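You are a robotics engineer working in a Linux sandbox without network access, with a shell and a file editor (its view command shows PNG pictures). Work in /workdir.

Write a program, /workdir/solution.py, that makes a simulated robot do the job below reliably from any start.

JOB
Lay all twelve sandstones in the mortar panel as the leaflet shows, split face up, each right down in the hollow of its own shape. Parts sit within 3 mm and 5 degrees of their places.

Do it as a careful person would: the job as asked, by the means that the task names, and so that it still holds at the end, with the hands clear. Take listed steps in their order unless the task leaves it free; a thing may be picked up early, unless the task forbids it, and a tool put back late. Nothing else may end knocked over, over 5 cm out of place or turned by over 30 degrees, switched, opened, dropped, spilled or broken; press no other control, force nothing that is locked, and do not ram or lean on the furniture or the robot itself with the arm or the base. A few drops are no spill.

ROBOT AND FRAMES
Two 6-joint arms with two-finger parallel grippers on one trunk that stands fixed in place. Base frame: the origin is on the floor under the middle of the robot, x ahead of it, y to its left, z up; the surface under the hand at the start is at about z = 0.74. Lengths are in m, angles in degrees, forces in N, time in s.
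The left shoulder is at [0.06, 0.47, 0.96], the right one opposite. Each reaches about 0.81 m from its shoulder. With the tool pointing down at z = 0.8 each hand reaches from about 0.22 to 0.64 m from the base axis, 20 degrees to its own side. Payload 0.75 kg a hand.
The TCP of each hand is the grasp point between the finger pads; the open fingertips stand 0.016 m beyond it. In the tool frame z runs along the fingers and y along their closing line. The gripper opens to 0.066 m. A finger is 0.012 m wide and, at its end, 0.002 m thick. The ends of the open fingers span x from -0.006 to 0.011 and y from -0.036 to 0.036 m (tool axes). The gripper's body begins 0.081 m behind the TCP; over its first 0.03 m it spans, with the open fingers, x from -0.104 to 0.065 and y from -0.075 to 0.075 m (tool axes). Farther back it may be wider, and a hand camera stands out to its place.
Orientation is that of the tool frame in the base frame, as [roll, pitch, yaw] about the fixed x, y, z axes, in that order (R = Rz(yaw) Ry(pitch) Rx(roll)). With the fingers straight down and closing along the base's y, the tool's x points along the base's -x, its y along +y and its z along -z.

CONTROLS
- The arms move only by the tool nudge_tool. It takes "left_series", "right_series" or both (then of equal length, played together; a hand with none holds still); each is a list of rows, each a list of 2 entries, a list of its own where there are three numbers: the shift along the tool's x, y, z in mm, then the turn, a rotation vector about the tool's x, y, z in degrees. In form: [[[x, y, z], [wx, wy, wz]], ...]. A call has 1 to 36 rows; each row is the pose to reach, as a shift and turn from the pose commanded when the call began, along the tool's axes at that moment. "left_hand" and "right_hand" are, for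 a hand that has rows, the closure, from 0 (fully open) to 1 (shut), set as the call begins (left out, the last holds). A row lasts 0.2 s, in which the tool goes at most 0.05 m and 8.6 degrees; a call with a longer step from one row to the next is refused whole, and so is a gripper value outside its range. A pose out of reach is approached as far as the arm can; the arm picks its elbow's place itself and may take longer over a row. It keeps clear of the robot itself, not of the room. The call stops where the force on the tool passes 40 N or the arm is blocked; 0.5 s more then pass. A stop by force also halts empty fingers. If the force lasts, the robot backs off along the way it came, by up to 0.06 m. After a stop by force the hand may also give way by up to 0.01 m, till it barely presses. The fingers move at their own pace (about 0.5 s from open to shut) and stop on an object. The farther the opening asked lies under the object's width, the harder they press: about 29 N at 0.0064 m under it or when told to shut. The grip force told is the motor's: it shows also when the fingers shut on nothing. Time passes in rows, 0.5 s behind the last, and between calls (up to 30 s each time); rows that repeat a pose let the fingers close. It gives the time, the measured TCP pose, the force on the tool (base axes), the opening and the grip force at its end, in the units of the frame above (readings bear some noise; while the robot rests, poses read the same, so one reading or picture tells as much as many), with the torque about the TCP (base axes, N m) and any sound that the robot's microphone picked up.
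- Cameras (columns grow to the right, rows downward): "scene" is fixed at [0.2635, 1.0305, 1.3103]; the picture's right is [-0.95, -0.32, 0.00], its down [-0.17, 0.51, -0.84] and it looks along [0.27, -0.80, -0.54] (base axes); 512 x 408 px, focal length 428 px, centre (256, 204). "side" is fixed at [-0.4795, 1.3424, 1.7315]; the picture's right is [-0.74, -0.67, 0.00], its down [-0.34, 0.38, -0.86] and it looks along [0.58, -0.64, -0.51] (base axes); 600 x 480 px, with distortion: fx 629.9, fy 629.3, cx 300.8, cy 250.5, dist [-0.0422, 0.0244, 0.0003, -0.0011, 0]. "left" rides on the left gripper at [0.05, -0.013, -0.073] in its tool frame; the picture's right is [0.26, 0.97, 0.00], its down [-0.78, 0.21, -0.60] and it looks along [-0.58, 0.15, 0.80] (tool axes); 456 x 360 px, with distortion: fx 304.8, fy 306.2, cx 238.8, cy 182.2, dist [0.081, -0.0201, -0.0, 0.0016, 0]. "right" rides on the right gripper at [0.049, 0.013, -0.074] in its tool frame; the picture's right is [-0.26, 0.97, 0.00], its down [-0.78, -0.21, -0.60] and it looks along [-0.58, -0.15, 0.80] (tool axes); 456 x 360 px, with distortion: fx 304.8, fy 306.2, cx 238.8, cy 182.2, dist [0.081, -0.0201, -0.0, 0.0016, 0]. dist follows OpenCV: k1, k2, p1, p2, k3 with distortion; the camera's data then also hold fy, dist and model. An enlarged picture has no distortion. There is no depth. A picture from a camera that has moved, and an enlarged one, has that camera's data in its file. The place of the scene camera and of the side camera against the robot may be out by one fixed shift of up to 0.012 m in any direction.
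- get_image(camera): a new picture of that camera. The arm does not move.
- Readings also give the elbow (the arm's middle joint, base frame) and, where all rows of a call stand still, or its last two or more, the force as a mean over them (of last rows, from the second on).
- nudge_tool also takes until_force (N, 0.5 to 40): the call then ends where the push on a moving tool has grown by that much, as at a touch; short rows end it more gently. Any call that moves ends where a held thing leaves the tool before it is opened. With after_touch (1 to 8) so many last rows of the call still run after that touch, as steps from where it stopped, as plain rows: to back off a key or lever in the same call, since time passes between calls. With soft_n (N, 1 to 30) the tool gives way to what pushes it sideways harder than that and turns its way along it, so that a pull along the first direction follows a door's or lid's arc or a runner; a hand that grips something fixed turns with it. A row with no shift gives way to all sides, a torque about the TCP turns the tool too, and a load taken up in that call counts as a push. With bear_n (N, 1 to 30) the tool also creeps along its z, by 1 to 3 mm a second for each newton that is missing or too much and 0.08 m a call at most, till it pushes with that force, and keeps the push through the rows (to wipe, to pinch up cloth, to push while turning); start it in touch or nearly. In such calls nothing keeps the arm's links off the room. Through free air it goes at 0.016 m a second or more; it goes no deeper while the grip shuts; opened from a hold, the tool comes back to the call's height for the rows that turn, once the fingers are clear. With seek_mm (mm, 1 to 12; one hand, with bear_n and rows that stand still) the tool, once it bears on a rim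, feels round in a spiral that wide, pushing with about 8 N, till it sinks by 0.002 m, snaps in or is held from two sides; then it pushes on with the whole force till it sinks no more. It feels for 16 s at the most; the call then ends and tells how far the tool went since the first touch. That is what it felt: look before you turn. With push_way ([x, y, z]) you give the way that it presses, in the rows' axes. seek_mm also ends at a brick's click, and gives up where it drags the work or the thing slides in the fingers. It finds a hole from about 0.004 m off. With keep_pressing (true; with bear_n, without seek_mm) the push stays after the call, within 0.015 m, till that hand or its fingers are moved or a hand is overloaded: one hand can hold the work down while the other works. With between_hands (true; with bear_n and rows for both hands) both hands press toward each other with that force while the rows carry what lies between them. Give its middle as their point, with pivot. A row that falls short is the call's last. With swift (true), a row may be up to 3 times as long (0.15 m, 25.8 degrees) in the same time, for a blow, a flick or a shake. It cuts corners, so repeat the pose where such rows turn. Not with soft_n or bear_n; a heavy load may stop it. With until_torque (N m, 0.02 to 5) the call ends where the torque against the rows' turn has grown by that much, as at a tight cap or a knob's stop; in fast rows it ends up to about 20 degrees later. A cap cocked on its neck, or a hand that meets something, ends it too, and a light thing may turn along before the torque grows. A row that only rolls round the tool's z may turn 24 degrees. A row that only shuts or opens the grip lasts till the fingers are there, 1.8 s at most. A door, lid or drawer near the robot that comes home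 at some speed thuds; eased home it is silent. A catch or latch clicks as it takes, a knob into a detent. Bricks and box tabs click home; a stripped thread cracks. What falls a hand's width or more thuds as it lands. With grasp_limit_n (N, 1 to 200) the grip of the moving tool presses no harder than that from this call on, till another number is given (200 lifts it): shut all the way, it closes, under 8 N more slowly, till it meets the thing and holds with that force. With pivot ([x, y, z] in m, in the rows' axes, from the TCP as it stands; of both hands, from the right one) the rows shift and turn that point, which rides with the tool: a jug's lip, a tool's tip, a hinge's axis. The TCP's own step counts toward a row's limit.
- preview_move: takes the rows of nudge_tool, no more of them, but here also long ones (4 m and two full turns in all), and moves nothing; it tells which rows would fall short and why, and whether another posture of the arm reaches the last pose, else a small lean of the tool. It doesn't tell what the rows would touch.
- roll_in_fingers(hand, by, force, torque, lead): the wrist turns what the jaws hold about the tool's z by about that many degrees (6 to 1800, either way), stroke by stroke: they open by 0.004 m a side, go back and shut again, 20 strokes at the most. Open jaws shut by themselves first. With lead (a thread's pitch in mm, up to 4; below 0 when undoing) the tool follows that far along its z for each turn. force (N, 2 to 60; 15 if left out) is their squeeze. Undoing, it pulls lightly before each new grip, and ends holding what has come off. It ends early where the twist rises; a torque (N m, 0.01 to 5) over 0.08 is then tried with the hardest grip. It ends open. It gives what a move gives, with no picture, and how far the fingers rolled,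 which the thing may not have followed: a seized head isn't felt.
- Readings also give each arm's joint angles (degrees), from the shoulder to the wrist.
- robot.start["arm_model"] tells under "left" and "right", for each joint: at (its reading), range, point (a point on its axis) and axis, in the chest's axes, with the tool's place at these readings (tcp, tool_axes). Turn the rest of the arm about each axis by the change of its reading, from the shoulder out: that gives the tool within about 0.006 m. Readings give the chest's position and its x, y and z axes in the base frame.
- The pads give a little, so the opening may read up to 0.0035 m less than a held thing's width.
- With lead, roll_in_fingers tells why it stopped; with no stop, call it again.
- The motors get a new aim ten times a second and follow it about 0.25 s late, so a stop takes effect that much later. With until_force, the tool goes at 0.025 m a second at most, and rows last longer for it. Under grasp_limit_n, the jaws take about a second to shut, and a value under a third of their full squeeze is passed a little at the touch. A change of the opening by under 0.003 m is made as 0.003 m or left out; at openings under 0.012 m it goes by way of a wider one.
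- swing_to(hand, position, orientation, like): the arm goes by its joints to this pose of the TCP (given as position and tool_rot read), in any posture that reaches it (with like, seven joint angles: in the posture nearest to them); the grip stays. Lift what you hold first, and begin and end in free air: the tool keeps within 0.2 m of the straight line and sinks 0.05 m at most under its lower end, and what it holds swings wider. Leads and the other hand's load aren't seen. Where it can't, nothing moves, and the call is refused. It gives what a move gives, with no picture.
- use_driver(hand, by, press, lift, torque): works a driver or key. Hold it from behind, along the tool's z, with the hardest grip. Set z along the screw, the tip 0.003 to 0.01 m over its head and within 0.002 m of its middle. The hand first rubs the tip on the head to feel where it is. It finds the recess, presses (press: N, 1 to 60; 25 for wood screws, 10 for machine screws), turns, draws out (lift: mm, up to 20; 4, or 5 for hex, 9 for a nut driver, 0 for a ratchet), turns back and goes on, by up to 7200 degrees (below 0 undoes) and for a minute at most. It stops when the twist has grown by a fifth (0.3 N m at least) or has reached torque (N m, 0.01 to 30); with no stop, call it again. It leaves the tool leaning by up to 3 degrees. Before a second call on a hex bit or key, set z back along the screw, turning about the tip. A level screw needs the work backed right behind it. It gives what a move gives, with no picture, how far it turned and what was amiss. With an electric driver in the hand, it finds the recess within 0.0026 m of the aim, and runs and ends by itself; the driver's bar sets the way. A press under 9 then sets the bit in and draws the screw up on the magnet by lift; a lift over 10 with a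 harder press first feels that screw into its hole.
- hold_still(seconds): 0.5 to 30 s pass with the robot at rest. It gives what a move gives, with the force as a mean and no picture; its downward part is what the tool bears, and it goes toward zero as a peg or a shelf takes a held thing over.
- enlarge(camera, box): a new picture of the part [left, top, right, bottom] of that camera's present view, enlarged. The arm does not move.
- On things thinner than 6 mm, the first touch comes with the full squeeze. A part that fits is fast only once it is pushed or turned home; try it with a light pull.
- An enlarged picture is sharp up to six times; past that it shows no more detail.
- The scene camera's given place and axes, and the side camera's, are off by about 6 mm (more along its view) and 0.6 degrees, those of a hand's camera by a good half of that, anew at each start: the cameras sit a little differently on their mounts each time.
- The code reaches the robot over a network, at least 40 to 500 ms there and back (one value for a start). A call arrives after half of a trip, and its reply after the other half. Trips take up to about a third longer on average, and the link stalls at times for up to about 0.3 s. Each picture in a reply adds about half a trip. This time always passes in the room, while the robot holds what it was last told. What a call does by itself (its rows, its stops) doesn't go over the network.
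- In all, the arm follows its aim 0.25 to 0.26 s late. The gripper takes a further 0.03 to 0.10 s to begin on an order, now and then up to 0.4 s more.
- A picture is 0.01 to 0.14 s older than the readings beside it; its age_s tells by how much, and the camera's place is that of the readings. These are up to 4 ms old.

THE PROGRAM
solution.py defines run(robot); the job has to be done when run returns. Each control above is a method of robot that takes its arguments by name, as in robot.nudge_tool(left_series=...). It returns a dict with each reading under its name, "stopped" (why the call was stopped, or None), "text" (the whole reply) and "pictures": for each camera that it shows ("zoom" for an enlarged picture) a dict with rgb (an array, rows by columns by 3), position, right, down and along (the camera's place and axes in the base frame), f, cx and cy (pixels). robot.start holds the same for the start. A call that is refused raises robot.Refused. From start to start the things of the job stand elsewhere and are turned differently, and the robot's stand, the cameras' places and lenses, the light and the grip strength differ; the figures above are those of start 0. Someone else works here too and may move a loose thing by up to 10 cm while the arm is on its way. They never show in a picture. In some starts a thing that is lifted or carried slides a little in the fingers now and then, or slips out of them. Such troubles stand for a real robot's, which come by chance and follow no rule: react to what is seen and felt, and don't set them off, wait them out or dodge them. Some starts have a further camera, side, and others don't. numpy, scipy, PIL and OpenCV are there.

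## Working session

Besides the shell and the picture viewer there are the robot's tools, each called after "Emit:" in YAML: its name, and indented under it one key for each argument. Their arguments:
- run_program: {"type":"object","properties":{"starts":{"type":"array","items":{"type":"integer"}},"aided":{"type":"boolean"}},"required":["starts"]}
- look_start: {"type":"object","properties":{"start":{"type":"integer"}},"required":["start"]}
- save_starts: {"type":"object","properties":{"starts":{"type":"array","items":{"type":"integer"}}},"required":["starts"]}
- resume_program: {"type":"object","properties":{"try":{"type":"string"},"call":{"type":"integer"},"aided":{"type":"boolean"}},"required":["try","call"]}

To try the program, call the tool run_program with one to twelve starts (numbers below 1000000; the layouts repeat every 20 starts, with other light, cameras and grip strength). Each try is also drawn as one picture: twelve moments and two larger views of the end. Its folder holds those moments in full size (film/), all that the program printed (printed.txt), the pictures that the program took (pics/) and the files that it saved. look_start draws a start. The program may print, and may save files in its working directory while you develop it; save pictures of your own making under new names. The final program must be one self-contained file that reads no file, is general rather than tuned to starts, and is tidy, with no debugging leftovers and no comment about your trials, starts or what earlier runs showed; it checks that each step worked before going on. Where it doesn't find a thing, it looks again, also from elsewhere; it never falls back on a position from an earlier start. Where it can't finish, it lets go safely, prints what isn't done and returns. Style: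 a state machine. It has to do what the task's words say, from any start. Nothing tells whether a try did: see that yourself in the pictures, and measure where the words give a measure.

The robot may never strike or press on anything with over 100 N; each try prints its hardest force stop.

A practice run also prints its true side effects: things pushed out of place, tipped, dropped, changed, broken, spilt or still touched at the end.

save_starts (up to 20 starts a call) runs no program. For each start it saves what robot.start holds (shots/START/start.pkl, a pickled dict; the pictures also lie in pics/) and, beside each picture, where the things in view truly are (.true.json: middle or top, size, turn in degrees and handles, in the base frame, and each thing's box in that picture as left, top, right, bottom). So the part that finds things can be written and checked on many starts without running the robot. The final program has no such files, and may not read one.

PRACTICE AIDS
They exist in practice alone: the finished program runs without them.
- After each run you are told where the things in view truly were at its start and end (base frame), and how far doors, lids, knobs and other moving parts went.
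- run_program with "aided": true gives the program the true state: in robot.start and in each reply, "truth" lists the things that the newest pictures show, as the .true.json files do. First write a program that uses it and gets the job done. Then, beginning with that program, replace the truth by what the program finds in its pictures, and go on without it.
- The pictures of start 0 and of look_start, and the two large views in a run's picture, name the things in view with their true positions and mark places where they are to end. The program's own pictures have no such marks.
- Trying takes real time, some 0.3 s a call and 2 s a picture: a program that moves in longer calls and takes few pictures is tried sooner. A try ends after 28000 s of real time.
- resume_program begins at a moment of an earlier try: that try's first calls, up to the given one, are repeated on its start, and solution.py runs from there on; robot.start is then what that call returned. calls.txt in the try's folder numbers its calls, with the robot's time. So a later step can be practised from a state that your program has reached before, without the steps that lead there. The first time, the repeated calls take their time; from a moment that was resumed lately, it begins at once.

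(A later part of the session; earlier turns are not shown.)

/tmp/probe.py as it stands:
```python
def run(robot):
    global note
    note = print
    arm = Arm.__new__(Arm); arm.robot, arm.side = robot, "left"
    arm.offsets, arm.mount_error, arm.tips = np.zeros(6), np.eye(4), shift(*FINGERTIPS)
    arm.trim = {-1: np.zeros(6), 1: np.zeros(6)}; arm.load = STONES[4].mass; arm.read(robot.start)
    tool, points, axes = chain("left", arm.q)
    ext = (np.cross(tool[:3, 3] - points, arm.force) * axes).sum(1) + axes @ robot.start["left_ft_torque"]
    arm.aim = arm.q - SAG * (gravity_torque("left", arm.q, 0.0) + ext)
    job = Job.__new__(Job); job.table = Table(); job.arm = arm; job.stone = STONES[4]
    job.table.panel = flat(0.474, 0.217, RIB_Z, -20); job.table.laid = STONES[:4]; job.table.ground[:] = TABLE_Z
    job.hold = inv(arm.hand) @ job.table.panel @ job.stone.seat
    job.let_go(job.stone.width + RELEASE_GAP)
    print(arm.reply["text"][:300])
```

```bash
cd /workdir; ls; cat dev/mk.sh; ls src; wc -l src/*; cat /tmp/j040.txt; cat dev/judge.py
```

```text
__pycache__
dev
notes.txt
pics
runs
shots
solution.py
src
start0
view
#!/bin/bash
# mk.sh [probe.py]: practice build with logging;  mk.sh final: clean build
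cd /workdir
if [ "$1" == final ]; then cat src/*.py | grep -v '#dbg$' | sed 's/ as trouble:/:/' > solution.py
else (cat src/*.py; cat dev/dbg.py; [ -n "$1" ] && cat $1) > solution.py; fi
python -c "import solution"
a_geometry.py
b_kinematics.py
c_vision.py
d_arm.py
e_table.py
f_plan.py
g_job.py
   264 src/a_geometry.py
   130 src/b_kinematics.py
   421 src/c_vision.py
   265 src/d_arm.py
   167 src/e_table.py
   263 src/f_plan.py
   640 src/g_job.py
  2150 total
76: 503 180 -92 | 452 291 765 -92; 449 212 765 -92; 449 138 766 -92; 445 58 765 -91; 512 306 765 -92; 510 221 766 -91; 507 135 765 -91; 504 64 765 -91; 565 297 766 -91; 564 220 765 -92; 561 134 765 -92; 560 53 766 -92
77: 500 180 -90 | 447 288 765 -90; 446 209 765 -90; 446 136 766 -90; 446 56 765 -90; 504 304 765 -89; 506 221 766 -90; 504 133 765 -88; 503 62 765 -90; 559 297 766 -90; 560 222 765 -91; 558 134 765 -90; 558 53 766 -90
78: 457 282 -30 | 335 289 765 -30; 403 249 765 -30; 469 212 766 -30; 537 174 765 -29; 350 348 765 -30; 423 305 766 -30; 498 263 765 -30; 560 228 765 -30; 384 391 766 -30; 448 353 765 -30; 525 310 765 -30; 597 270 766 -30
79: 493 133 10 | 396 59 765 10; 475 74 765 10; 547 88 766 10; 623 101 765 10; 370 115 765 10; 452 130 766 10; 539 146 765 10; 607 159 765 10; 368 171 766 10; 442 184 765 10; 528 200 765 10; 608 214 766 10
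80: 483 192 -31 | 362 201 765 -31; 430 161 765 -30; 494 122 766 -31; 561 81 765 -30; 378 261 765 -31; 451 216 766 -30; 526 172 765 -31; 586 136 765 -31; 410 302 766 -30; 478 263 765 -31; 551 219 765 -30; 623 179 766 -31
81: 503 187 -94 | 456 298 765 -94; 450 221 765 -94; 445 146 766 -94; 442 68 765 -94; 515 311 765 -94; 511 226 766 -94; 505 141 765 -93; 501 71 765 -93; 570 301 766 -93; 564 224 765 -94; 559 138 765 -94; 553 58 766 -94
86: 482 142 -90 | 427 249 765 -90; 429 172 765 -90; 428 99 766 -90; 427 20 765 -91; 487 265 765 -90; 487 182 766 -90; 487 95 765 -90; 486 25 765 -91; 541 258 766 -90; 541 182 765 -91; 541 95 765 -91; 541 16 766 -90
93: 474 217 -20 | 353 204 765 -21; 428 176 765 -20; 498 151 766 -20; 571 122 765 -20; 360 264 765 -21; 438 237 766 -20; 519 206 765 -20; 584 182 765 -20; 383 313 766 -20; 456 285 765 -21; 537 258 765 -20; 613 229 766 -20
94: 481 142 -90 | 427 250 765 -90; 426 172 765 -91; 426 98 766 -90; 426 20 765 -91; 486 266 765 -91; 485 183 766 -90; 484 96 765 -90; 484 26 765 -90; 541 260 766 -91; 539 184 765 -90; 539 96 765 -90; 538 17 766 -91
95: 501 139 -93 | 453 251 765 -93; 449 172 765 -93; 445 98 766 -93; 441 20 765 -93; 513 264 765 -93; 509 180 766 -93; 503 93 765 -93; 500 22 765 -93; 565 255 766 -93; 562 178 765 -93; 558 90 765 -93; 552 9 766 -93
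107: 485 151 -88 | 427 258 765 -88; 430 179 765 -88; 432 104 766 -89; 436 26 765 -88; 486 276 765 -88; 489 191 766 -88; 491 105 765 -86; 495 35 765 -88; 541 271 766 -88; 543 193 765 -88; 545 106 765 -88; 550 25 766 -88
128: 475 81 -177 | 579 143 765 -177; 500 137 765 -177; 427 133 766 -176; 349 128 765 -176; 599 84 765 -176; 515 80 766 -176; 429 75 765 -177; 358 69 765 -177; 596 29 766 -178; 519 25 765 -177; 432 20 765 -177; 352 15 766 -177
import sys; sys.path.insert(0,'/workdir/dev')
from lib import *
# lines "name: px py pyaw | x y z yaw; ..." (mm) -> error against the nearest seat
ALL=[]
def judge(line):
    name,line=line.split(':'); p,rest=line.split('|'); p=nums(p); P=flat(p[0]/1e3,p[1]/1e3,RIB_Z,p[2]); N=np.array([nums(it) for it in rest.split(';')])
    mids=np.array([s.seat[:2,3]+(s.outline.min(0)+s.outline.max(0))/2 for s in STONES]); out=[]
    for n in N:
        q=apply(inv(P),n[:3]/1e3); k=int(np.argmin(norm(q[:2]-mids,axis=1)))
        out.append((k,*((q[:2]-mids[k])*1000),(q[2]+HOLLOW_DEPTH-(STONES[k].height-SPLIT_RISE)/2)*1000,wrap(n[3]-p[2])))
    o=np.array(sorted(out)); ALL.append(o); d=norm(o[:,1:3],axis=1)
    print(name,'order ok' if [x[0] for x in out]==[8,9,10,11,4,5,6,7,0,1,2,3] else 'ORDER %s'%[x[0] for x in out],'max xy %.1f (stone %d) z %.1f yaw %.0f'%(d.max(),d.argmax(),abs(o[:,3]).max(),abs(o[:,4]).max()),d.round(1))
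for l in sys.stdin:
    if '|' in l: judge(l)
print('mean by stone\n',np.mean(ALL,0).T[1:3].round(1),'\nstd',np.std(ALL,0).T[1:3].round(1))
```

```bash
cd /workdir; cat /tmp/final_c.py | head -700
```

```text
"""Lay twelve sandstones in the mortar panel, in the order and places of the leaflet.

Panel and stones are located by fitting their drawings to the edges in the pictures.  The
panel is also the target on which the arms and hand cameras are calibrated.  A state machine
(class Job) fetches, lays and checks one stone after the other.
Lengths are in m and angles in degrees unless a name says otherwise; poses are 4x4 matrices.
"""
import collections
import copy
import functools
import itertools

import cv2
import numpy as np
from scipy.ndimage import gaussian_filter1d
from scipy.optimize import least_squares
from scipy.spatial.transform import Rotation

# ---------------------------------------------------------------------------------------------
# Poses
# ---------------------------------------------------------------------------------------------

X, Y, Z = np.eye(3)
inv, norm = np.linalg.inv, np.linalg.norm


def pose(R=None, p=(0.0, 0.0, 0.0)):
    T = np.eye(4)
    if R is not None:
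        T[:3, :3] = R
    T[:3, 3] = p
    return T


def shift(x=0.0, y=0.0, z=0.0):
    return pose(p=(x, y, z))


def rot(axis, angle):
    return cv2.Rodrigues(np.radians(angle) * axis)[0]


def turn(axis, angle):
    return pose(rot(axis, angle))


def twist_pose(v):
    """Pose of a rotation vector (rad) followed by a shift."""
    return pose(cv2.Rodrigues(np.asarray(v[:3], float))[0], v[3:])


def pose_twist(T):
    return np.r_[Rotation.from_matrix(T[:3, :3]).as_rotvec(), T[:3, 3]]


def apply(T, points):
    return np.asarray(points) @ T[:3, :3].T + T[:3, 3]


def unit(v):
    return v / np.maximum(norm(v, axis=-1, keepdims=True), 1e-12)


def wrap(angle):
    return (angle + 180.0) % 360.0 - 180.0


def yaw_of(T):
    return np.degrees(np.arctan2(T[1, 0] - T[0, 1], T[0, 0] + T[1, 1]))


def tilt_of(T):
    return np.degrees(np.arccos(np.clip(T[2, 2], -1.0, 1.0)))


def flat(x, y, z, yaw):
    return pose(rot(Z, yaw), (x, y, z))


def levelled(T, z=None):
    return flat(T[0, 3], T[1, 3], T[2, 3] if z is None else z, yaw_of(T))


def raised(T, height):
    return shift(z=height) @ T


def about(point, T):
    """The motion T carried out about a point instead of the origin."""
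    return shift(*point) @ T @ shift(*-np.asarray(point))


def weights(turn_deg, shift_m):
    """Information matrix of a pose, from the spread of its turns and shifts."""
    spread = np.r_[np.radians(np.broadcast_to(turn_deg, 3)), np.broadcast_to(shift_m, 3)]
    return np.diag(spread ** -2.0)


def inward_normals(outline):
    along = unit(np.roll(outline, -1, 0) - outline)
    return np.c_[-along[:, 1], along[:, 0]]


def inset(outline, by):
    """Convex, counter-clockwise outline with every side moved inward."""
    n = inward_normals(outline)
    m = np.roll(n, 1, 0)
    return outline + by * (n + m) / (1.0 + (n * m).sum(1))[:, None]


def at_height(outline, z):
    return np.c_[outline, np.full(len(outline), z)]


def rectangle(half_x, half_y):
    return np.array([[-half_x, -half_y], [half_x, -half_y], [half_x, half_y], [-half_x, half_y]])


# ---------------------------------------------------------------------------------------------
# The panel and its stones, as the leaflet draws them
# ---------------------------------------------------------------------------------------------
# Panel frame: origin in the middle of the plane of the mortar ribs, label on the -y side.
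# Stone frame: origin in the centre of the underside, axes as the panel's once it is laid.

TABLE_Z = 0.74
BOARD_HEIGHT = 0.012
PANEL_HEIGHT = 0.026
RIB_Z = TABLE_Z + PANEL_HEIGHT
HOLLOW_DEPTH = 0.013
PANEL_OUTLINE = rectangle(0.176, 0.1025)
FIELD = rectangle(0.162, 0.0885)
HALF_RIB, HALF_JOINT, SPLIT_RISE = 0.003, 0.006, 0.0006
BED_JOINTS_MM = (88.5, 29.5, -20.5, -88.5)
CROSS_JOINTS_MM = (  # per row: x of each joint at the row's upper and lower side
    ((-71.6, -84.2), (-14.8, 2.9), (106.4, 90.2)),
    ((-100.9, -85.1), (22.0, 6.2), (69.1, 87.3)),
    ((-52.4, -69.4), (-4.2, 10.3), (94.2, 82.0)))
LEAFLET_ROWS = (  # steps 2 to 4: colour and thickness (mm) of each stone
    (("brown", 26), ("yellow", 24), ("beige", 25), ("orange", 26)),
    (("beige", 25), ("red", 26), ("yellow", 24), ("cream", 25)),
    (("orange", 24), ("cream", 25), ("brown", 26), ("yellow", 24)))
TINTS = {  # log of red over green, green over blue and brightness, against the grey of the ribs
    "brown": (0.18, 0.22, -0.59), "yellow": (0.14, 0.48, -0.18), "beige": (0.09, 0.21, -0.2),
    "orange": (0.31, 0.42, -0.4), "red": (0.4, 0.19, -0.52), "cream": (0.04, 0.145, 0.02)}
HOLLOW_COLOUR = np.array([-0.676, -0.68, -0.668])   # log of red, green and blue, against the same grey


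class Edges:
    """Points along the straight edges of a drawing, with the edges' directions."""

    def __init__(self):
        self.points, self.along = np.zeros((0, 3)), np.zeros((0, 3))
        self.faces, self.kind = np.zeros((0, 2, 3)), np.zeros(0, int)

    def add(self, a, b, faces, kind, spacing):
        """faces: the outward normals of the two faces that meet in the edge."""
        count = max(2, int(round(norm(b - a) / spacing)))
        t = (np.arange(count)[:, None] + 0.75) / (count + 0.5)
        self.points = np.r_[self.points, a + t * (b - a)]
        self.along = np.r_[self.along, np.tile(unit(b - a), (count, 1))]
        self.faces = np.r_[self.faces, np.tile(faces, (count, 1, 1))]
        self.kind = np.r_[self.kind, np.full(count, kind)]


RIB_EDGE, FRAME_EDGE, TOP_EDGE, FOOT_EDGE, CORNER_EDGE, FINGER_EDGE = range(6)


class Prism:
    """Upright convex body over an outline."""

    def __init__(self, outline, low, high):
        self.outline = outline
        self.foot, self.top = at_height(outline, low), at_height(outline, high)
        self.corners = np.r_[self.foot, self.top]
        self.sides = -at_height(inward_normals(outline), 0.0)
        self.planes = np.r_[self.sides, [Z, -Z]]
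        self.offsets = np.r_[(self.sides * self.foot).sum(1), high, -low]

    def distance(self, T, points):
        """About how far the points lie outside the body at pose T (negative: inside)."""
        return (apply(inv(T), points) @ self.planes.T - self.offsets).max(-1)

    def rim(self, count):
        """So many points along each of the body's top edges."""
        return np.concatenate([np.linspace(a, b, count) for a, b in zip(self.top, np.roll(self.top, -1, 0))])

    def moved_by(self, change):
        """How far a change of the body's pose moves its corners, at most."""
        return norm(apply(change, self.corners) - self.corners, axis=1).max()

    def hides(self, T, eye, points, margin):
        """Which points the body at pose T hides from the eye."""
        to_body = inv(T)
        eye = apply(to_body, eye)
        rate = (apply(to_body, points) - eye) @ self.planes.T
        rate[abs(rate) < 1e-9] = 1e-9
        t = (self.offsets + margin - self.planes @ eye) / rate
        enter = np.where(rate < 0, t, 0.0).max(1)
        leave = np.where(rate > 0, t, 1.0).min(1)
        return enter < np.minimum(leave, 1.0)


class Stone(Prism):
    def __init__(self, row, column, cell, colour, thickness):
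        outline = inset(cell, HALF_JOINT)
        moments = cv2.moments(np.float32(outline * 1000))
        centre = np.array([moments["m10"], moments["m01"]]) / moments["m00"] / 1000
        self.row, self.colour, self.height = row, colour, thickness
        self.name = f"{colour} stone (row {row + 1}, place {column + 1})"
        super().__init__(outline - centre, 0.0, self.height)
        self.seat = shift(*centre, -HOLLOW_DEPTH)
        self.hollow = inset(cell, HALF_RIB)
        self.width = np.ptp(outline[:, 1])
        self.mid_y = (self.outline[:, 1].min() + self.outline[:, 1].max()) / 2
        self.grip_span = self.outline[[0, 3], 0].max() + 0.012, self.outline[[1, 2], 0].min() - 0.012
        self.radius = norm(self.outline, axis=1).max()
        self.mass = 2300.0 * moments["m00"] * 1e-6 * thickness
        self.face = at_height(np.concatenate([self.outline * share for share in (0.2, 0.45, 0.7)]), thickness)
        self.edges = Edges()
        for k, side in enumerate(self.sides):
            n = (k + 1) % 4
            self.edges.add(self.top[k], self.top[n], (side, Z), TOP_EDGE, 0.005)
            self.edges.add(self.foot[k], self.foot[n], (side, -Z), FOOT_EDGE, 0.005)
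            self.edges.add(self.foot[n], self.top[n], (side, self.sides[n]), CORNER_EDGE, 0.005)


def draw_stones():
    stones = []
    for row, (joints, kinds) in enumerate(zip(CROSS_JOINTS_MM, LEAFLET_ROWS)):
        upper, lower = BED_JOINTS_MM[row:row + 2]
        ends = [(FIELD[0, 0] * 1000,) * 2, *joints, (FIELD[1, 0] * 1000,) * 2]
        for column, (colour, thickness) in enumerate(kinds):
            left, right = ends[column:column + 2]
            cell = [[left[1], lower], [right[1], lower], [right[0], upper], [left[0], upper]]
            stones.append(Stone(row, column, np.array(cell) / 1000, colour, thickness / 1000 + SPLIT_RISE))
    return stones


STONES = draw_stones()


class Panel(Prism):
    def __init__(self):
        super().__init__(PANEL_OUTLINE, -PANEL_HEIGHT, 0.0)
        self.edges = Edges()
        for stone in STONES:
            rim = at_height(stone.hollow, 0.0)
            for k, wall in enumerate(at_height(inward_normals(stone.hollow), 0.0)):
                self.edges.add(rim[k], rim[(k + 1) % 4], (wall, Z), RIB_EDGE, 0.008)
        border = at_height(inset(FIELD, -0.0008), 0.0)
        for k, side in enumerate(self.sides):
            n = (k + 1) % 4
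            self.edges.add(border[n], border[k], (Z, Z), RIB_EDGE, 0.008)
            self.edges.add(self.top[k], self.top[n], (side, Z), FRAME_EDGE, 0.008)
            self.edges.add(self.foot[k], self.foot[n], (side, -Z), FOOT_EDGE, 0.012)


PANEL = Panel()


def over_panel(panel, point, margin=0.005):
    return PANEL.distance(panel, [[*point[:2], RIB_Z]])[0] < margin


# ---------------------------------------------------------------------------------------------
# Kinematics
# ---------------------------------------------------------------------------------------------
# Joint vectors hold the six joints that move, signed as on the right arm.

SHOULDER = {"left": np.array([0.0597, 0.4702, 0.9605]), "right": np.array([0.0597, -0.4702, 0.9605])}
UPPER_ARM, FOREARM, HAND = np.array([0.06, 0.0, 0.3]), 0.3, 0.2
JOINT_SIGNS = {"left": np.array([-1, 1, 1, -1, 1, -1]), "right": np.ones(6)}
JOINT_LOW = np.array([-120.0, -60.0, 18.0, -120.0, 12.0, -172.0])
JOINT_HIGH = np.array([120.0, 70.7, 150.0, 120.0, 123.0, 172.0])
HAND_TO_TOOL = np.array([[0.0, 0.0, 1.0], [0.0, 1.0, 0.0], [-1.0, 0.0, 0.0]])
FINGERS_DOWN = pose(np.diag([-1.0, 1.0, -1.0]))


def chain(side, q):
    """Tool pose, and a point on and the direction of every joint's axis."""
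    R1 = rot(Z, q[0])
    R2 = R1 @ rot(Y, q[1])
    R3 = R2 @ rot(Y, q[2] - 90.0)
    R4 = R3 @ rot(X, q[3])
    R5 = R4 @ rot(Y, q[4])
    elbow = SHOULDER[side] + R2 @ UPPER_ARM
    wrist = elbow + FOREARM * R3[:, 0]
    tool = pose(R5 @ rot(X, q[5]) @ HAND_TO_TOOL, wrist + HAND * R5[:, 0])
    points = np.array([SHOULDER[side], SHOULDER[side], elbow, wrist, wrist, wrist])
    return tool, points, np.array([Z, R1[:, 1], R1[:, 1], R3[:, 0], R4[:, 1], R5[:, 0]])


def forward(side, q):
    return chain(side, q)[0]


def inverse(side, T):
    """Joints, elbow up, for a tool pose; None if the arm is too short."""
    wrist = T[:3, 3] - HAND * T[:3, 2] - SHOULDER[side]
    upper, reach = norm(UPPER_ARM), norm(wrist)
    if not 0.1 < reach < upper + FOREARM:
        return None
    crank = np.arctan2(UPPER_ARM[0], UPPER_ARM[2])
    rise = np.arccos((upper ** 2 + reach ** 2 - FOREARM ** 2) / (2 * upper * reach))
    bend = np.arccos((reach ** 2 - upper ** 2 - FOREARM ** 2) / (2 * upper * FOREARM))
    q = np.degrees([np.arctan2(wrist[1], wrist[0]),
                    np.arctan2(norm(wrist[:2]), wrist[2]) - rise - crank, bend + crank])
    M = (rot(Z, q[0]) @ rot(Y, q[1] + q[2] - 90.0)).T @ T[:3, :3] @ HAND_TO_TOOL.T
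    return np.r_[q, np.degrees([np.arctan2(M[1, 0], -M[2, 0]), np.arccos(np.clip(M[0, 0], -1, 1)),
                                np.arctan2(M[0, 1], M[0, 2])])]


def within_limits(q, margin=0.0):
    return q is not None and (q > JOINT_LOW + margin).all() and (q < JOINT_HIGH - margin).all()


def hand_pose(point, yaw=0.0, pitch=0.0):
    """Fingers down, camera looking toward yaw; with pitch the fingers lean that way too."""
    return pose(rot(Z, yaw) @ rot(Y, -pitch), point) @ FINGERS_DOWN


def gravity_torque(side, q, load):
    """Torque (N m) that the arm's weight and a load (kg) in the hand put on each joint."""
    tool, points, axes = chain(side, q)
    masses = ((0.8, (points[1] + points[2]) / 2, 2), (0.8, (points[2] + points[3]) / 2, 3),
              (1.0, (points[3] + tool[:3, 3]) / 2, 6), (load, tool[:3, 3], 6))
    return sum((np.cross(centre - points, -9.81 * mass * Z) * axes).sum(1) * (np.arange(6) < joints)
               for mass, centre, joints in masses)


def path_coordinates(side, q):
    """Wrist x and y, tool height, spin about the vertical (unwrapped) and lean of the hand."""
    tool, points, _ = chain(side, q)
    upright = tool @ FINGERS_DOWN
    rough = q[0] - q[5] - q[3] * np.sin(np.radians(q[1] + q[2] - 90.0))
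    spin = rough + wrap(yaw_of(upright) - rough)
    return np.r_[points[3, :2], tool[2, 3], spin, pose_twist(turn(Z, -spin) @ upright)[:2]]


def path_joints(side, coordinates):
    x, y, z, spin, *lean = coordinates
    T = turn(Z, spin) @ twist_pose([*lean, 0, 0, 0, 0]) @ FINGERS_DOWN
    T[:3, 3] = x + HAND * T[0, 2], y + HAND * T[1, 2], z
    return inverse(side, T)


def joint_path(side, start, goal, shares, bow=0.0):
    """Joints on a way that keeps a held stone level.  The wrist goes straight, or bows back."""
    a, b = path_coordinates(side, start), path_coordinates(side, goal)
    back = np.r_[bow * unit(SHOULDER[side][:2] - (a[:2] + b[:2]) / 2), np.zeros(4)]
    path = [path_joints(side, a + s * (b - a) + 4.0 * s * (1.0 - s) * back) for s in shares]
    if all(within_limits(q, -2.5) for q in path) and abs(np.diff([start, *path], axis=0)).max() < 35.0:
        return path
    raised = np.array([0.0, -100.0 * bow, 0.0, 0.0, 0.0, 0.0])
    return [start + s * (goal - start) + 4.0 * s * (1.0 - s) * raised for s in shares]


# The hand frame has the tool's axes and its origin midway between the fingertips.
FINGERTIPS = np.array([0.0025, 0.0, 0.0136])
FULL_OPENING = 0.066


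def finger_section(back):
    """Corners of a finger so far behind its tip; y runs outward from its inner face."""
    return np.array([[x, y, -back] for x in (0.0047 + 0.24 * back, -0.0047 - 0.326 * back)
                     for y in (0.083 * back, 0.0018 + 0.312 * back)])


def both_fingers(points, opening):
    return [(points + [0.0, opening / 2, 0.0]) * [1, way, 1] for way in (-1, 1)]


def lattice(low, high, step):
    axes = [np.linspace(a, b, int(np.ceil((b - a) / step)) + 1) for a, b in zip(low, high)]
< truncated lines 375-435 >
...order=2):
        """Which pixels lie in the picture and are not behind the fingers."""
        height, width = self.clear.shape
        column, row = np.rint(np.clip(pixels, -1, 1e4)).astype(int).T
        inside = (column >= border) & (column < width - border) & (row >= border) & (row < height - border)
        return inside & (self.clear[np.clip(row, 0, height - 1), np.clip(column, 0, width - 1)] > 0)

    def colours(self, points):
        """Log colours of those of the points that are in view."""
        pixels = self.project(points)
        return self.sample(self.log, pixels)[self.shows(pixels)]

    def against_grey(self, colours, hue):
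        """Log colours less the ribs' grey; where red or green glares, it is raised to suit this hue."""
        values = colours - self.grey
        for k in (1, 0):
            raised_to = np.maximum(values[..., k], values[..., k + 1] + hue[k])
            values[..., k] = np.where(colours[..., k] > GLARE, raised_to, values[..., k])
        return values

    def from_above(self, corner, size, z, cell):
        """The plane at height z as a map (rows along y), and where that map is known."""
        plane = np.array([[cell, 0, corner[0]], [0, cell, corner[1]], [0, 0, z], [0, 0, 1]])
        lens = np.array([[self.f, 0, self.centre[0]], [0, self.f, self.centre[1]], [0, 0, 1]])
        H = lens @ inv(self.camera)[:3] @ plane
        shape = tuple(int(round(s / cell)) for s in size)
        flags = cv2.INTER_LINEAR | cv2.WARP_INVERSE_MAP
        fine = H @ np.array([[0.5, 0, -0.25], [0, 0.5, -0.25], [0, 0, 1]])
        image = cv2.warpPerspective(self.log, fine, (2 * shape[0], 2 * shape[1]), flags=flags,
                                    borderMode=cv2.BORDER_REPLICATE)
        known = cv2.warpPerspective(self.clear, H, shape, flags=flags) > 0
        columns, rows = np.meshgrid(np.arange(shape[0]), np.arange(shape[1]))
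        ahead = H[2, 0] * columns + H[2, 1] * rows + H[2, 2] > 0.01
        return cv2.resize(image, shape, interpolation=cv2.INTER_AREA), known & ahead


EDGE_CONTRAST = np.array([0.10, 0.06, 0.022, 0.022, 0.022, 0.2])  # per kind: what counts as a clear edge
EDGE_SPREAD = np.array([0.2, 0.4, 0.6, 0.4, 0.3, 0.3]) / 1000     # per kind: how true it runs
ROUGHNESS = 0.0012                                                # of a split face's height


def colour_change(d):
    """Size of a change of log colour; changes of hue count more than those of brightness."""
    grey = d.mean(-1, keepdims=True)
    return np.sqrt(grey[..., 0] ** 2 + 4.0 * ((d - grey) ** 2).sum(-1))


class EdgeSearch:
    """The edges in a picture that lie near a body's drawn edges.

    A choosy search takes only edges that have the body's own colour on their inner side, which
    keeps a stone apart from the ribs behind it.
    """

    def __init__(self, body, T, view, reach, hidden_by, choosy):
        edges = body.edges
        points = apply(T, edges.points)
        facing = np.einsum("nfk,nk->nf", edges.faces @ T[:3, :3].T, unit(view.eye - points))
        pixels = view.project(points)
        seen = (facing.max(1) > 0.12) & view.shows(pixels)
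        seen &= (edges.kind != FRAME_EDGE) | (facing[:, 0] < 0)
        for other, other_pose in hidden_by:
            seen &= ~other.hides(other_pose, view.eye, points, 0.002)
        along = view.project(points + 0.001 * edges.along @ T[:3, :3].T) - pixels
        scale = view.f / norm(points - view.eye, axis=1)
        seen &= norm(along, axis=1) > 0.0002 * scale
        self.view, self.count = view, int(seen.sum())
        self.points, self.kind = edges.points[seen], edges.kind[seen]
        self.lengthwise = abs(edges.along[seen, 0]) > 0.7
        self.pixels, self.scale = pixels[seen], scale[seen]
        along = along[seen]
        self.normal = unit(np.c_[-along[:, 1], along[:, 0]])
        self.weight = np.minimum(norm(along, axis=1) / (0.0009 * self.scale), 1.0)
        rough = ((view.project(points[seen] + ROUGHNESS * T[:3, 2]) - self.pixels) * self.normal).sum(1)
        self.floor = np.hypot(np.hypot(0.35, EDGE_SPREAD[self.kind] * self.scale), rough * (self.kind == TOP_EDGE))
        self.own = None
        if self.count and choosy:
            second = (facing[seen, 1] > facing[seen, 0]) | (self.kind == TOP_EDGE)
            inward = -np.where(second[:, None], edges.faces[seen, 0], edges.faces[seen, 1]) @ T[:3, :3].T
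            inside = np.array([view.project(points[seen] + (reach + by) * inward) for by in (0.001, 0.002, 0.003)])
            self.own = view.sample(view.log, inside).mean(0)
            self.normal *= np.where(((inside[0] - self.pixels) * self.normal).sum(1) < 0, -1, 1)[:, None]
        if self.count:
            self.find(along, reach)

    def find(self, along, reach):
        """Keep the three clearest changes of colour across each point of the drawing."""
        half = int(np.clip(reach * np.median(self.scale), 3, 40) * 2) + 8
        steps = np.arange(-half, half + 1) * 0.5
        across = self.pixels[:, None] + steps[None, :, None] * self.normal[:, None]
        profile = np.mean([self.view.sample(self.view.log, across + mm * along[:, None])
                           for mm in (-1.6, -0.8, 0.0, 0.8, 1.6)], axis=0)
        sharp = 5.0 * gaussian_filter1d(profile, 1.8, axis=1, order=1, mode="nearest")
        soft = 5.0 * gaussian_filter1d(profile, 7.0, axis=1, order=1, mode="nearest")
        strength = np.minimum(colour_change(sharp - soft), colour_change(sharp))
        ribs = self.kind == RIB_EDGE
        strength[ribs] = np.maximum(sharp[ribs, :, 2], 0.0)
        left, mid, right = strength[:, :-2], strength[:, 1:-1], strength[:, 2:]
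        peaks = np.where((mid >= left) & (mid > right), mid, 0.0)
        peaks[:, :4] = peaks[:, -4:] = 0.0
        own = np.ones_like(peaks) if self.own is None else self.own_colour(profile)[:, 1:-1]
        best = np.argsort(-peaks * own, axis=1)[:, :3]
        a, b, c, height, own = (np.take_along_axis(v, best, 1) for v in (left, mid, right, peaks, own))
        self.offsets = steps[best + 1] + 0.25 * np.clip((c - a) / np.maximum(2 * b - a - c, 1e-6), -1, 1)
        contrast = np.maximum(EDGE_CONTRAST[self.kind], 2.5 * self.view.grain)
        contrast = np.maximum(contrast[:, None], 0.3 * (height * own)[:, :1])
        self.clarity = own / (1.0 + (contrast / np.maximum(height, 1e-6)) ** 4)

    def own_colour(self, profile):
        """For each step across a stone's edge: how much the colour just inside it is the stone's own."""
        inner = np.minimum(np.arange(profile.shape[1]) + 7, profile.shape[1] - 1)
        change = gaussian_filter1d(profile, 2.0, axis=1, mode="nearest")[:, inner] - self.own[:, None]
        shade = change.mean(-1)
        hue = norm(0.08 * shade[..., None] - np.diff(change), axis=-1)
        error = np.where((self.kind == TOP_EDGE)[:, None], np.hypot(hue / 0.07, shade / 0.55), hue / 0.1)
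        return 1.0 / (1.0 + error ** 4)

    def pull(self, T, blur):
        """Normal equations that draw the body toward the edges, and each point's support."""
        M = inv(self.view.camera) @ T
        c = apply(M, self.points)
        depth = np.maximum(c[:, 2:], 0.01)
        pixels = self.view.centre + self.view.f * c[:, :2] / depth
        miss = self.offsets - ((pixels - self.pixels) * self.normal).sum(1)[:, None]
        spread = np.hypot(self.floor, blur * self.scale)
        likely = self.clarity * np.exp(-0.5 * (miss / (1.5 * spread[:, None])) ** 2)
        share = self.weight[:, None] * likely / (likely.sum(1, keepdims=True) + 0.15)
        push = np.c_[self.normal, -(self.normal * c[:, :2] / depth).sum(1)] * self.view.f / depth
        push = push @ M[:3, :3]
        J = np.c_[np.cross(self.points, push), push] / (2.0 * spread[:, None])
        return (J.T * share.sum(1)) @ J, J.T @ ((share * miss).sum(1) / (2.0 * spread)), likely.max(1)


class Fit:
    """A body's pose as fitted to the edges in some views, starting from and held near a guess.

    slack: information on how well the views agree; each may then see the body a little aside.
    support: the share of the drawn edges in view that the pictures confirm;
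    seen: how many points of the drawing were in view; info: how sure the pictures are of the pose.
    """

    def __init__(self, body, views, guess, hold, reaches, hidden_by=(), held=False, slack=weights(0.01, 0.00001)):
        self.body, self.pose = body, guess
        choosy = held or any(other is PANEL and over_panel(T, guess[:3, 3]) for other, T in hidden_by)
        self.support, self.seen, self.info = 0.0, 0, np.zeros((6, 6))
        self.aside = {view: np.zeros(6) for view in views}
        for stage, reach in enumerate(reaches):
            searches = [EdgeSearch(body, self.pose_in(view), view, reach, hidden_by, choosy) for view in views]
            self.searches = [s for s in searches if s.count]
            self.seen = sum(s.count for s in self.searches)
            if self.seen < 8:
                self.support = 0.0
                return
            last = stage == len(reaches) - 1
            for blur in reach * np.array([0.25, 0.15, 0.0, 0.0] if last else [0.45, 0.35, 0.25, 0.15]):
                self.improve(guess, hold, slack, blur)

    def pose_in(self, view):
        return self.pose @ twist_pose(self.aside[view])

    def improve(self, guess, hold, slack, blur):
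        """One step of Gauss and Newton, with each view's share of it eliminated."""
        pulls = [s.pull(self.pose_in(s.view), blur) for s in self.searches]
        self.info, force, parts = np.zeros((6, 6)), -hold @ pose_twist(inv(guess) @ self.pose), []
        for search, (info, pull, _) in zip(self.searches, pulls):
            give = inv(info + slack)
            parts.append((search.view, give @ (pull - slack @ self.aside[search.view]), give @ info))
            self.info += info - info @ parts[-1][2]
            force += pull - info @ parts[-1][1]
        step = np.linalg.solve(self.info + hold, force)
        self.pose = self.pose @ twist_pose(step)
        for view, own, shared in parts:
            self.aside[view] += own - shared @ step
        self.supports = np.concatenate([p[2] for p in pulls])
        self.weight = np.concatenate([s.weight for s in self.searches])
        self.support = float(np.average(self.supports, weights=self.weight))

    @property
    def score(self):
        """The support, marked down where little of the body is in view."""
        return self.support * self.seen / (self.seen + 5.0)

    @property
    def weakest(self):
        """The support of the lengthwise edges or that of the others, whichever is less."""
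        if self.seen < 8:
            return 0.0
        lengthwise = np.concatenate([search.lengthwise for search in self.searches])
        return min((np.average(self.supports[part], weights=self.weight[part]) for part in (lengthwise, ~lengthwise)
                    if self.weight[part].sum() >= 6), default=self.support)


def strongest(score, count, apart):
    """Rows and columns of the highest peaks of a map."""
    peaks = (score >= cv2.dilate(score, np.ones((apart, apart), np.uint8))) & (score > 0)
    rows, columns = np.nonzero(peaks)
    order = np.argsort(-score[rows, columns])[:count]
    return list(zip(rows[order], columns[order]))


def search_panel(view, hidden_by=(), near=None):
    """Look for the pattern of the ribs anywhere on the table, or round a pose; the best Fit."""
    cell, radius = 0.003, 0.21
    middle, half = ((0.5, 0.1), np.array([0.5, 0.7])) if near is None else (near[:2, 3], np.full(2, 0.33))
    image, known = view.from_above(middle - half, 2 * half, RIB_Z, cell)
    blue = image[..., 2]
    ridges = np.minimum(cv2.morphologyEx(blue, cv2.MORPH_TOPHAT, np.ones((5, 5), np.uint8)), 0.4)
    ridges = cv2.GaussianBlur(ridges * known, (0, 0), 1.0)
    n = int(radius / cell)
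    found = []
    for yaw in np.arange(0.0, 360.0, 4.0) if near is None else yaw_of(near) + np.arange(-12.0, 13.0, 3.0):
        ribs, field = np.zeros((2, 2 * n + 1, 2 * n + 1), np.float32)

        def corners(outline):
            return np.int32(np.rint(outline @ rot(Z, yaw)[:2, :2].T / cell) + n)

        cv2.polylines(ribs, [corners(inset(s.hollow, -HALF_RIB)) for s in STONES], True, 1.0, 2)
        cv2.fillConvexPoly(field, corners(PANEL_OUTLINE), 1.0)
        score = cv2.matchTemplate(ridges, ribs / ribs.sum() - field / field.sum(), cv2.TM_CCORR)
        for row, column in strongest(score, 2, 9):
            x, y = middle - half + (np.array([column, row]) + n) * cell
            found.append((score[row, column], flat(x, y, RIB_Z, yaw)))
    found.sort(key=lambda item: -item[0])
    fits = [Fit(PANEL, [view], T, weights(6.0, 0.03), (0.02, 0.014, 0.009, 0.005, 0.003),
                [(body, T @ place) for body, place in hidden_by]) for _, T in found[:6]]
    return max(fits, key=lambda fit: fit.support * min(fit.seen, 200), default=None)


def edge_maps(image, known):
    """For normals at 0, 6, 12 ... 174 degrees: how clearly an edge runs by each cell of a map."""
    grey = image.mean(2, keepdims=True)
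    channels = np.concatenate([grey, 2.0 * (image - grey)], 2)
    channels = cv2.GaussianBlur(channels, (0, 0), 0.6) - cv2.GaussianBlur(channels, (0, 0), 3.0)
    dx, dy = (cv2.Sobel(channels, cv2.CV_32F, *order, scale=0.125) for order in ((1, 0), (0, 1)))
    xx, xy, yy = (cv2.GaussianBlur(v.sum(2), (0, 0), 0.8) for v in (dx * dx, dx * dy, dy * dy))
    known = cv2.erode(np.uint8(known), np.ones((3, 3), np.uint8))
    maps = []
    for angle in np.radians(np.arange(0, 180, 6)):
        c, s = float(np.cos(angle)), float(np.sin(angle))
        across = xx * c * c + 2 * xy * c * s + yy * s * s
        clear = (across - 6.0 * (xx + yy - across)) / (xx + yy + 0.025 ** 2)
        maps.append(cv2.GaussianBlur(np.maximum(clear, 0.0) * known, (0, 0), 0.8))
    return maps


def colour_error(colour, samples):
    """How far log colours (less the ribs' grey) are from a stone's; shade makes them warmer."""
    shade = samples.mean(-1) - TINTS[colour][2]
    hue = -np.diff(samples) - TINTS[colour][:2] + 0.08 * shade[..., None]
    return np.hypot(norm(hue, axis=-1) / 0.022, shade / np.where(shade < 0, 0.35, 0.15))


def face_error(stone, views, T):
    """The colour error of a stone's split face at pose T; up to about 2 is usual."""
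    samples = [view.against_grey(view.colours(apply(T, stone.face)), TINTS[stone.colour]) for view in views]
    samples = np.concatenate([np.zeros((0, 3)), *samples])
    return colour_error(stone.colour, np.median(samples, axis=0)) if len(samples) >= 3 else np.inf


def is_convincing(fit, views):
    """Whether a stone is where it was fitted; the clearer its edges, the more shade may alter its colour."""
    return fit.weakest > 0.42 and face_error(fit.body, views, fit.pose) < 8.0 * fit.weakest


def outline_scores(stone, maps, box, yaws, cell):
    """How well a stone's outline matches the edge maps, for each yaw and each cell of a box."""
```

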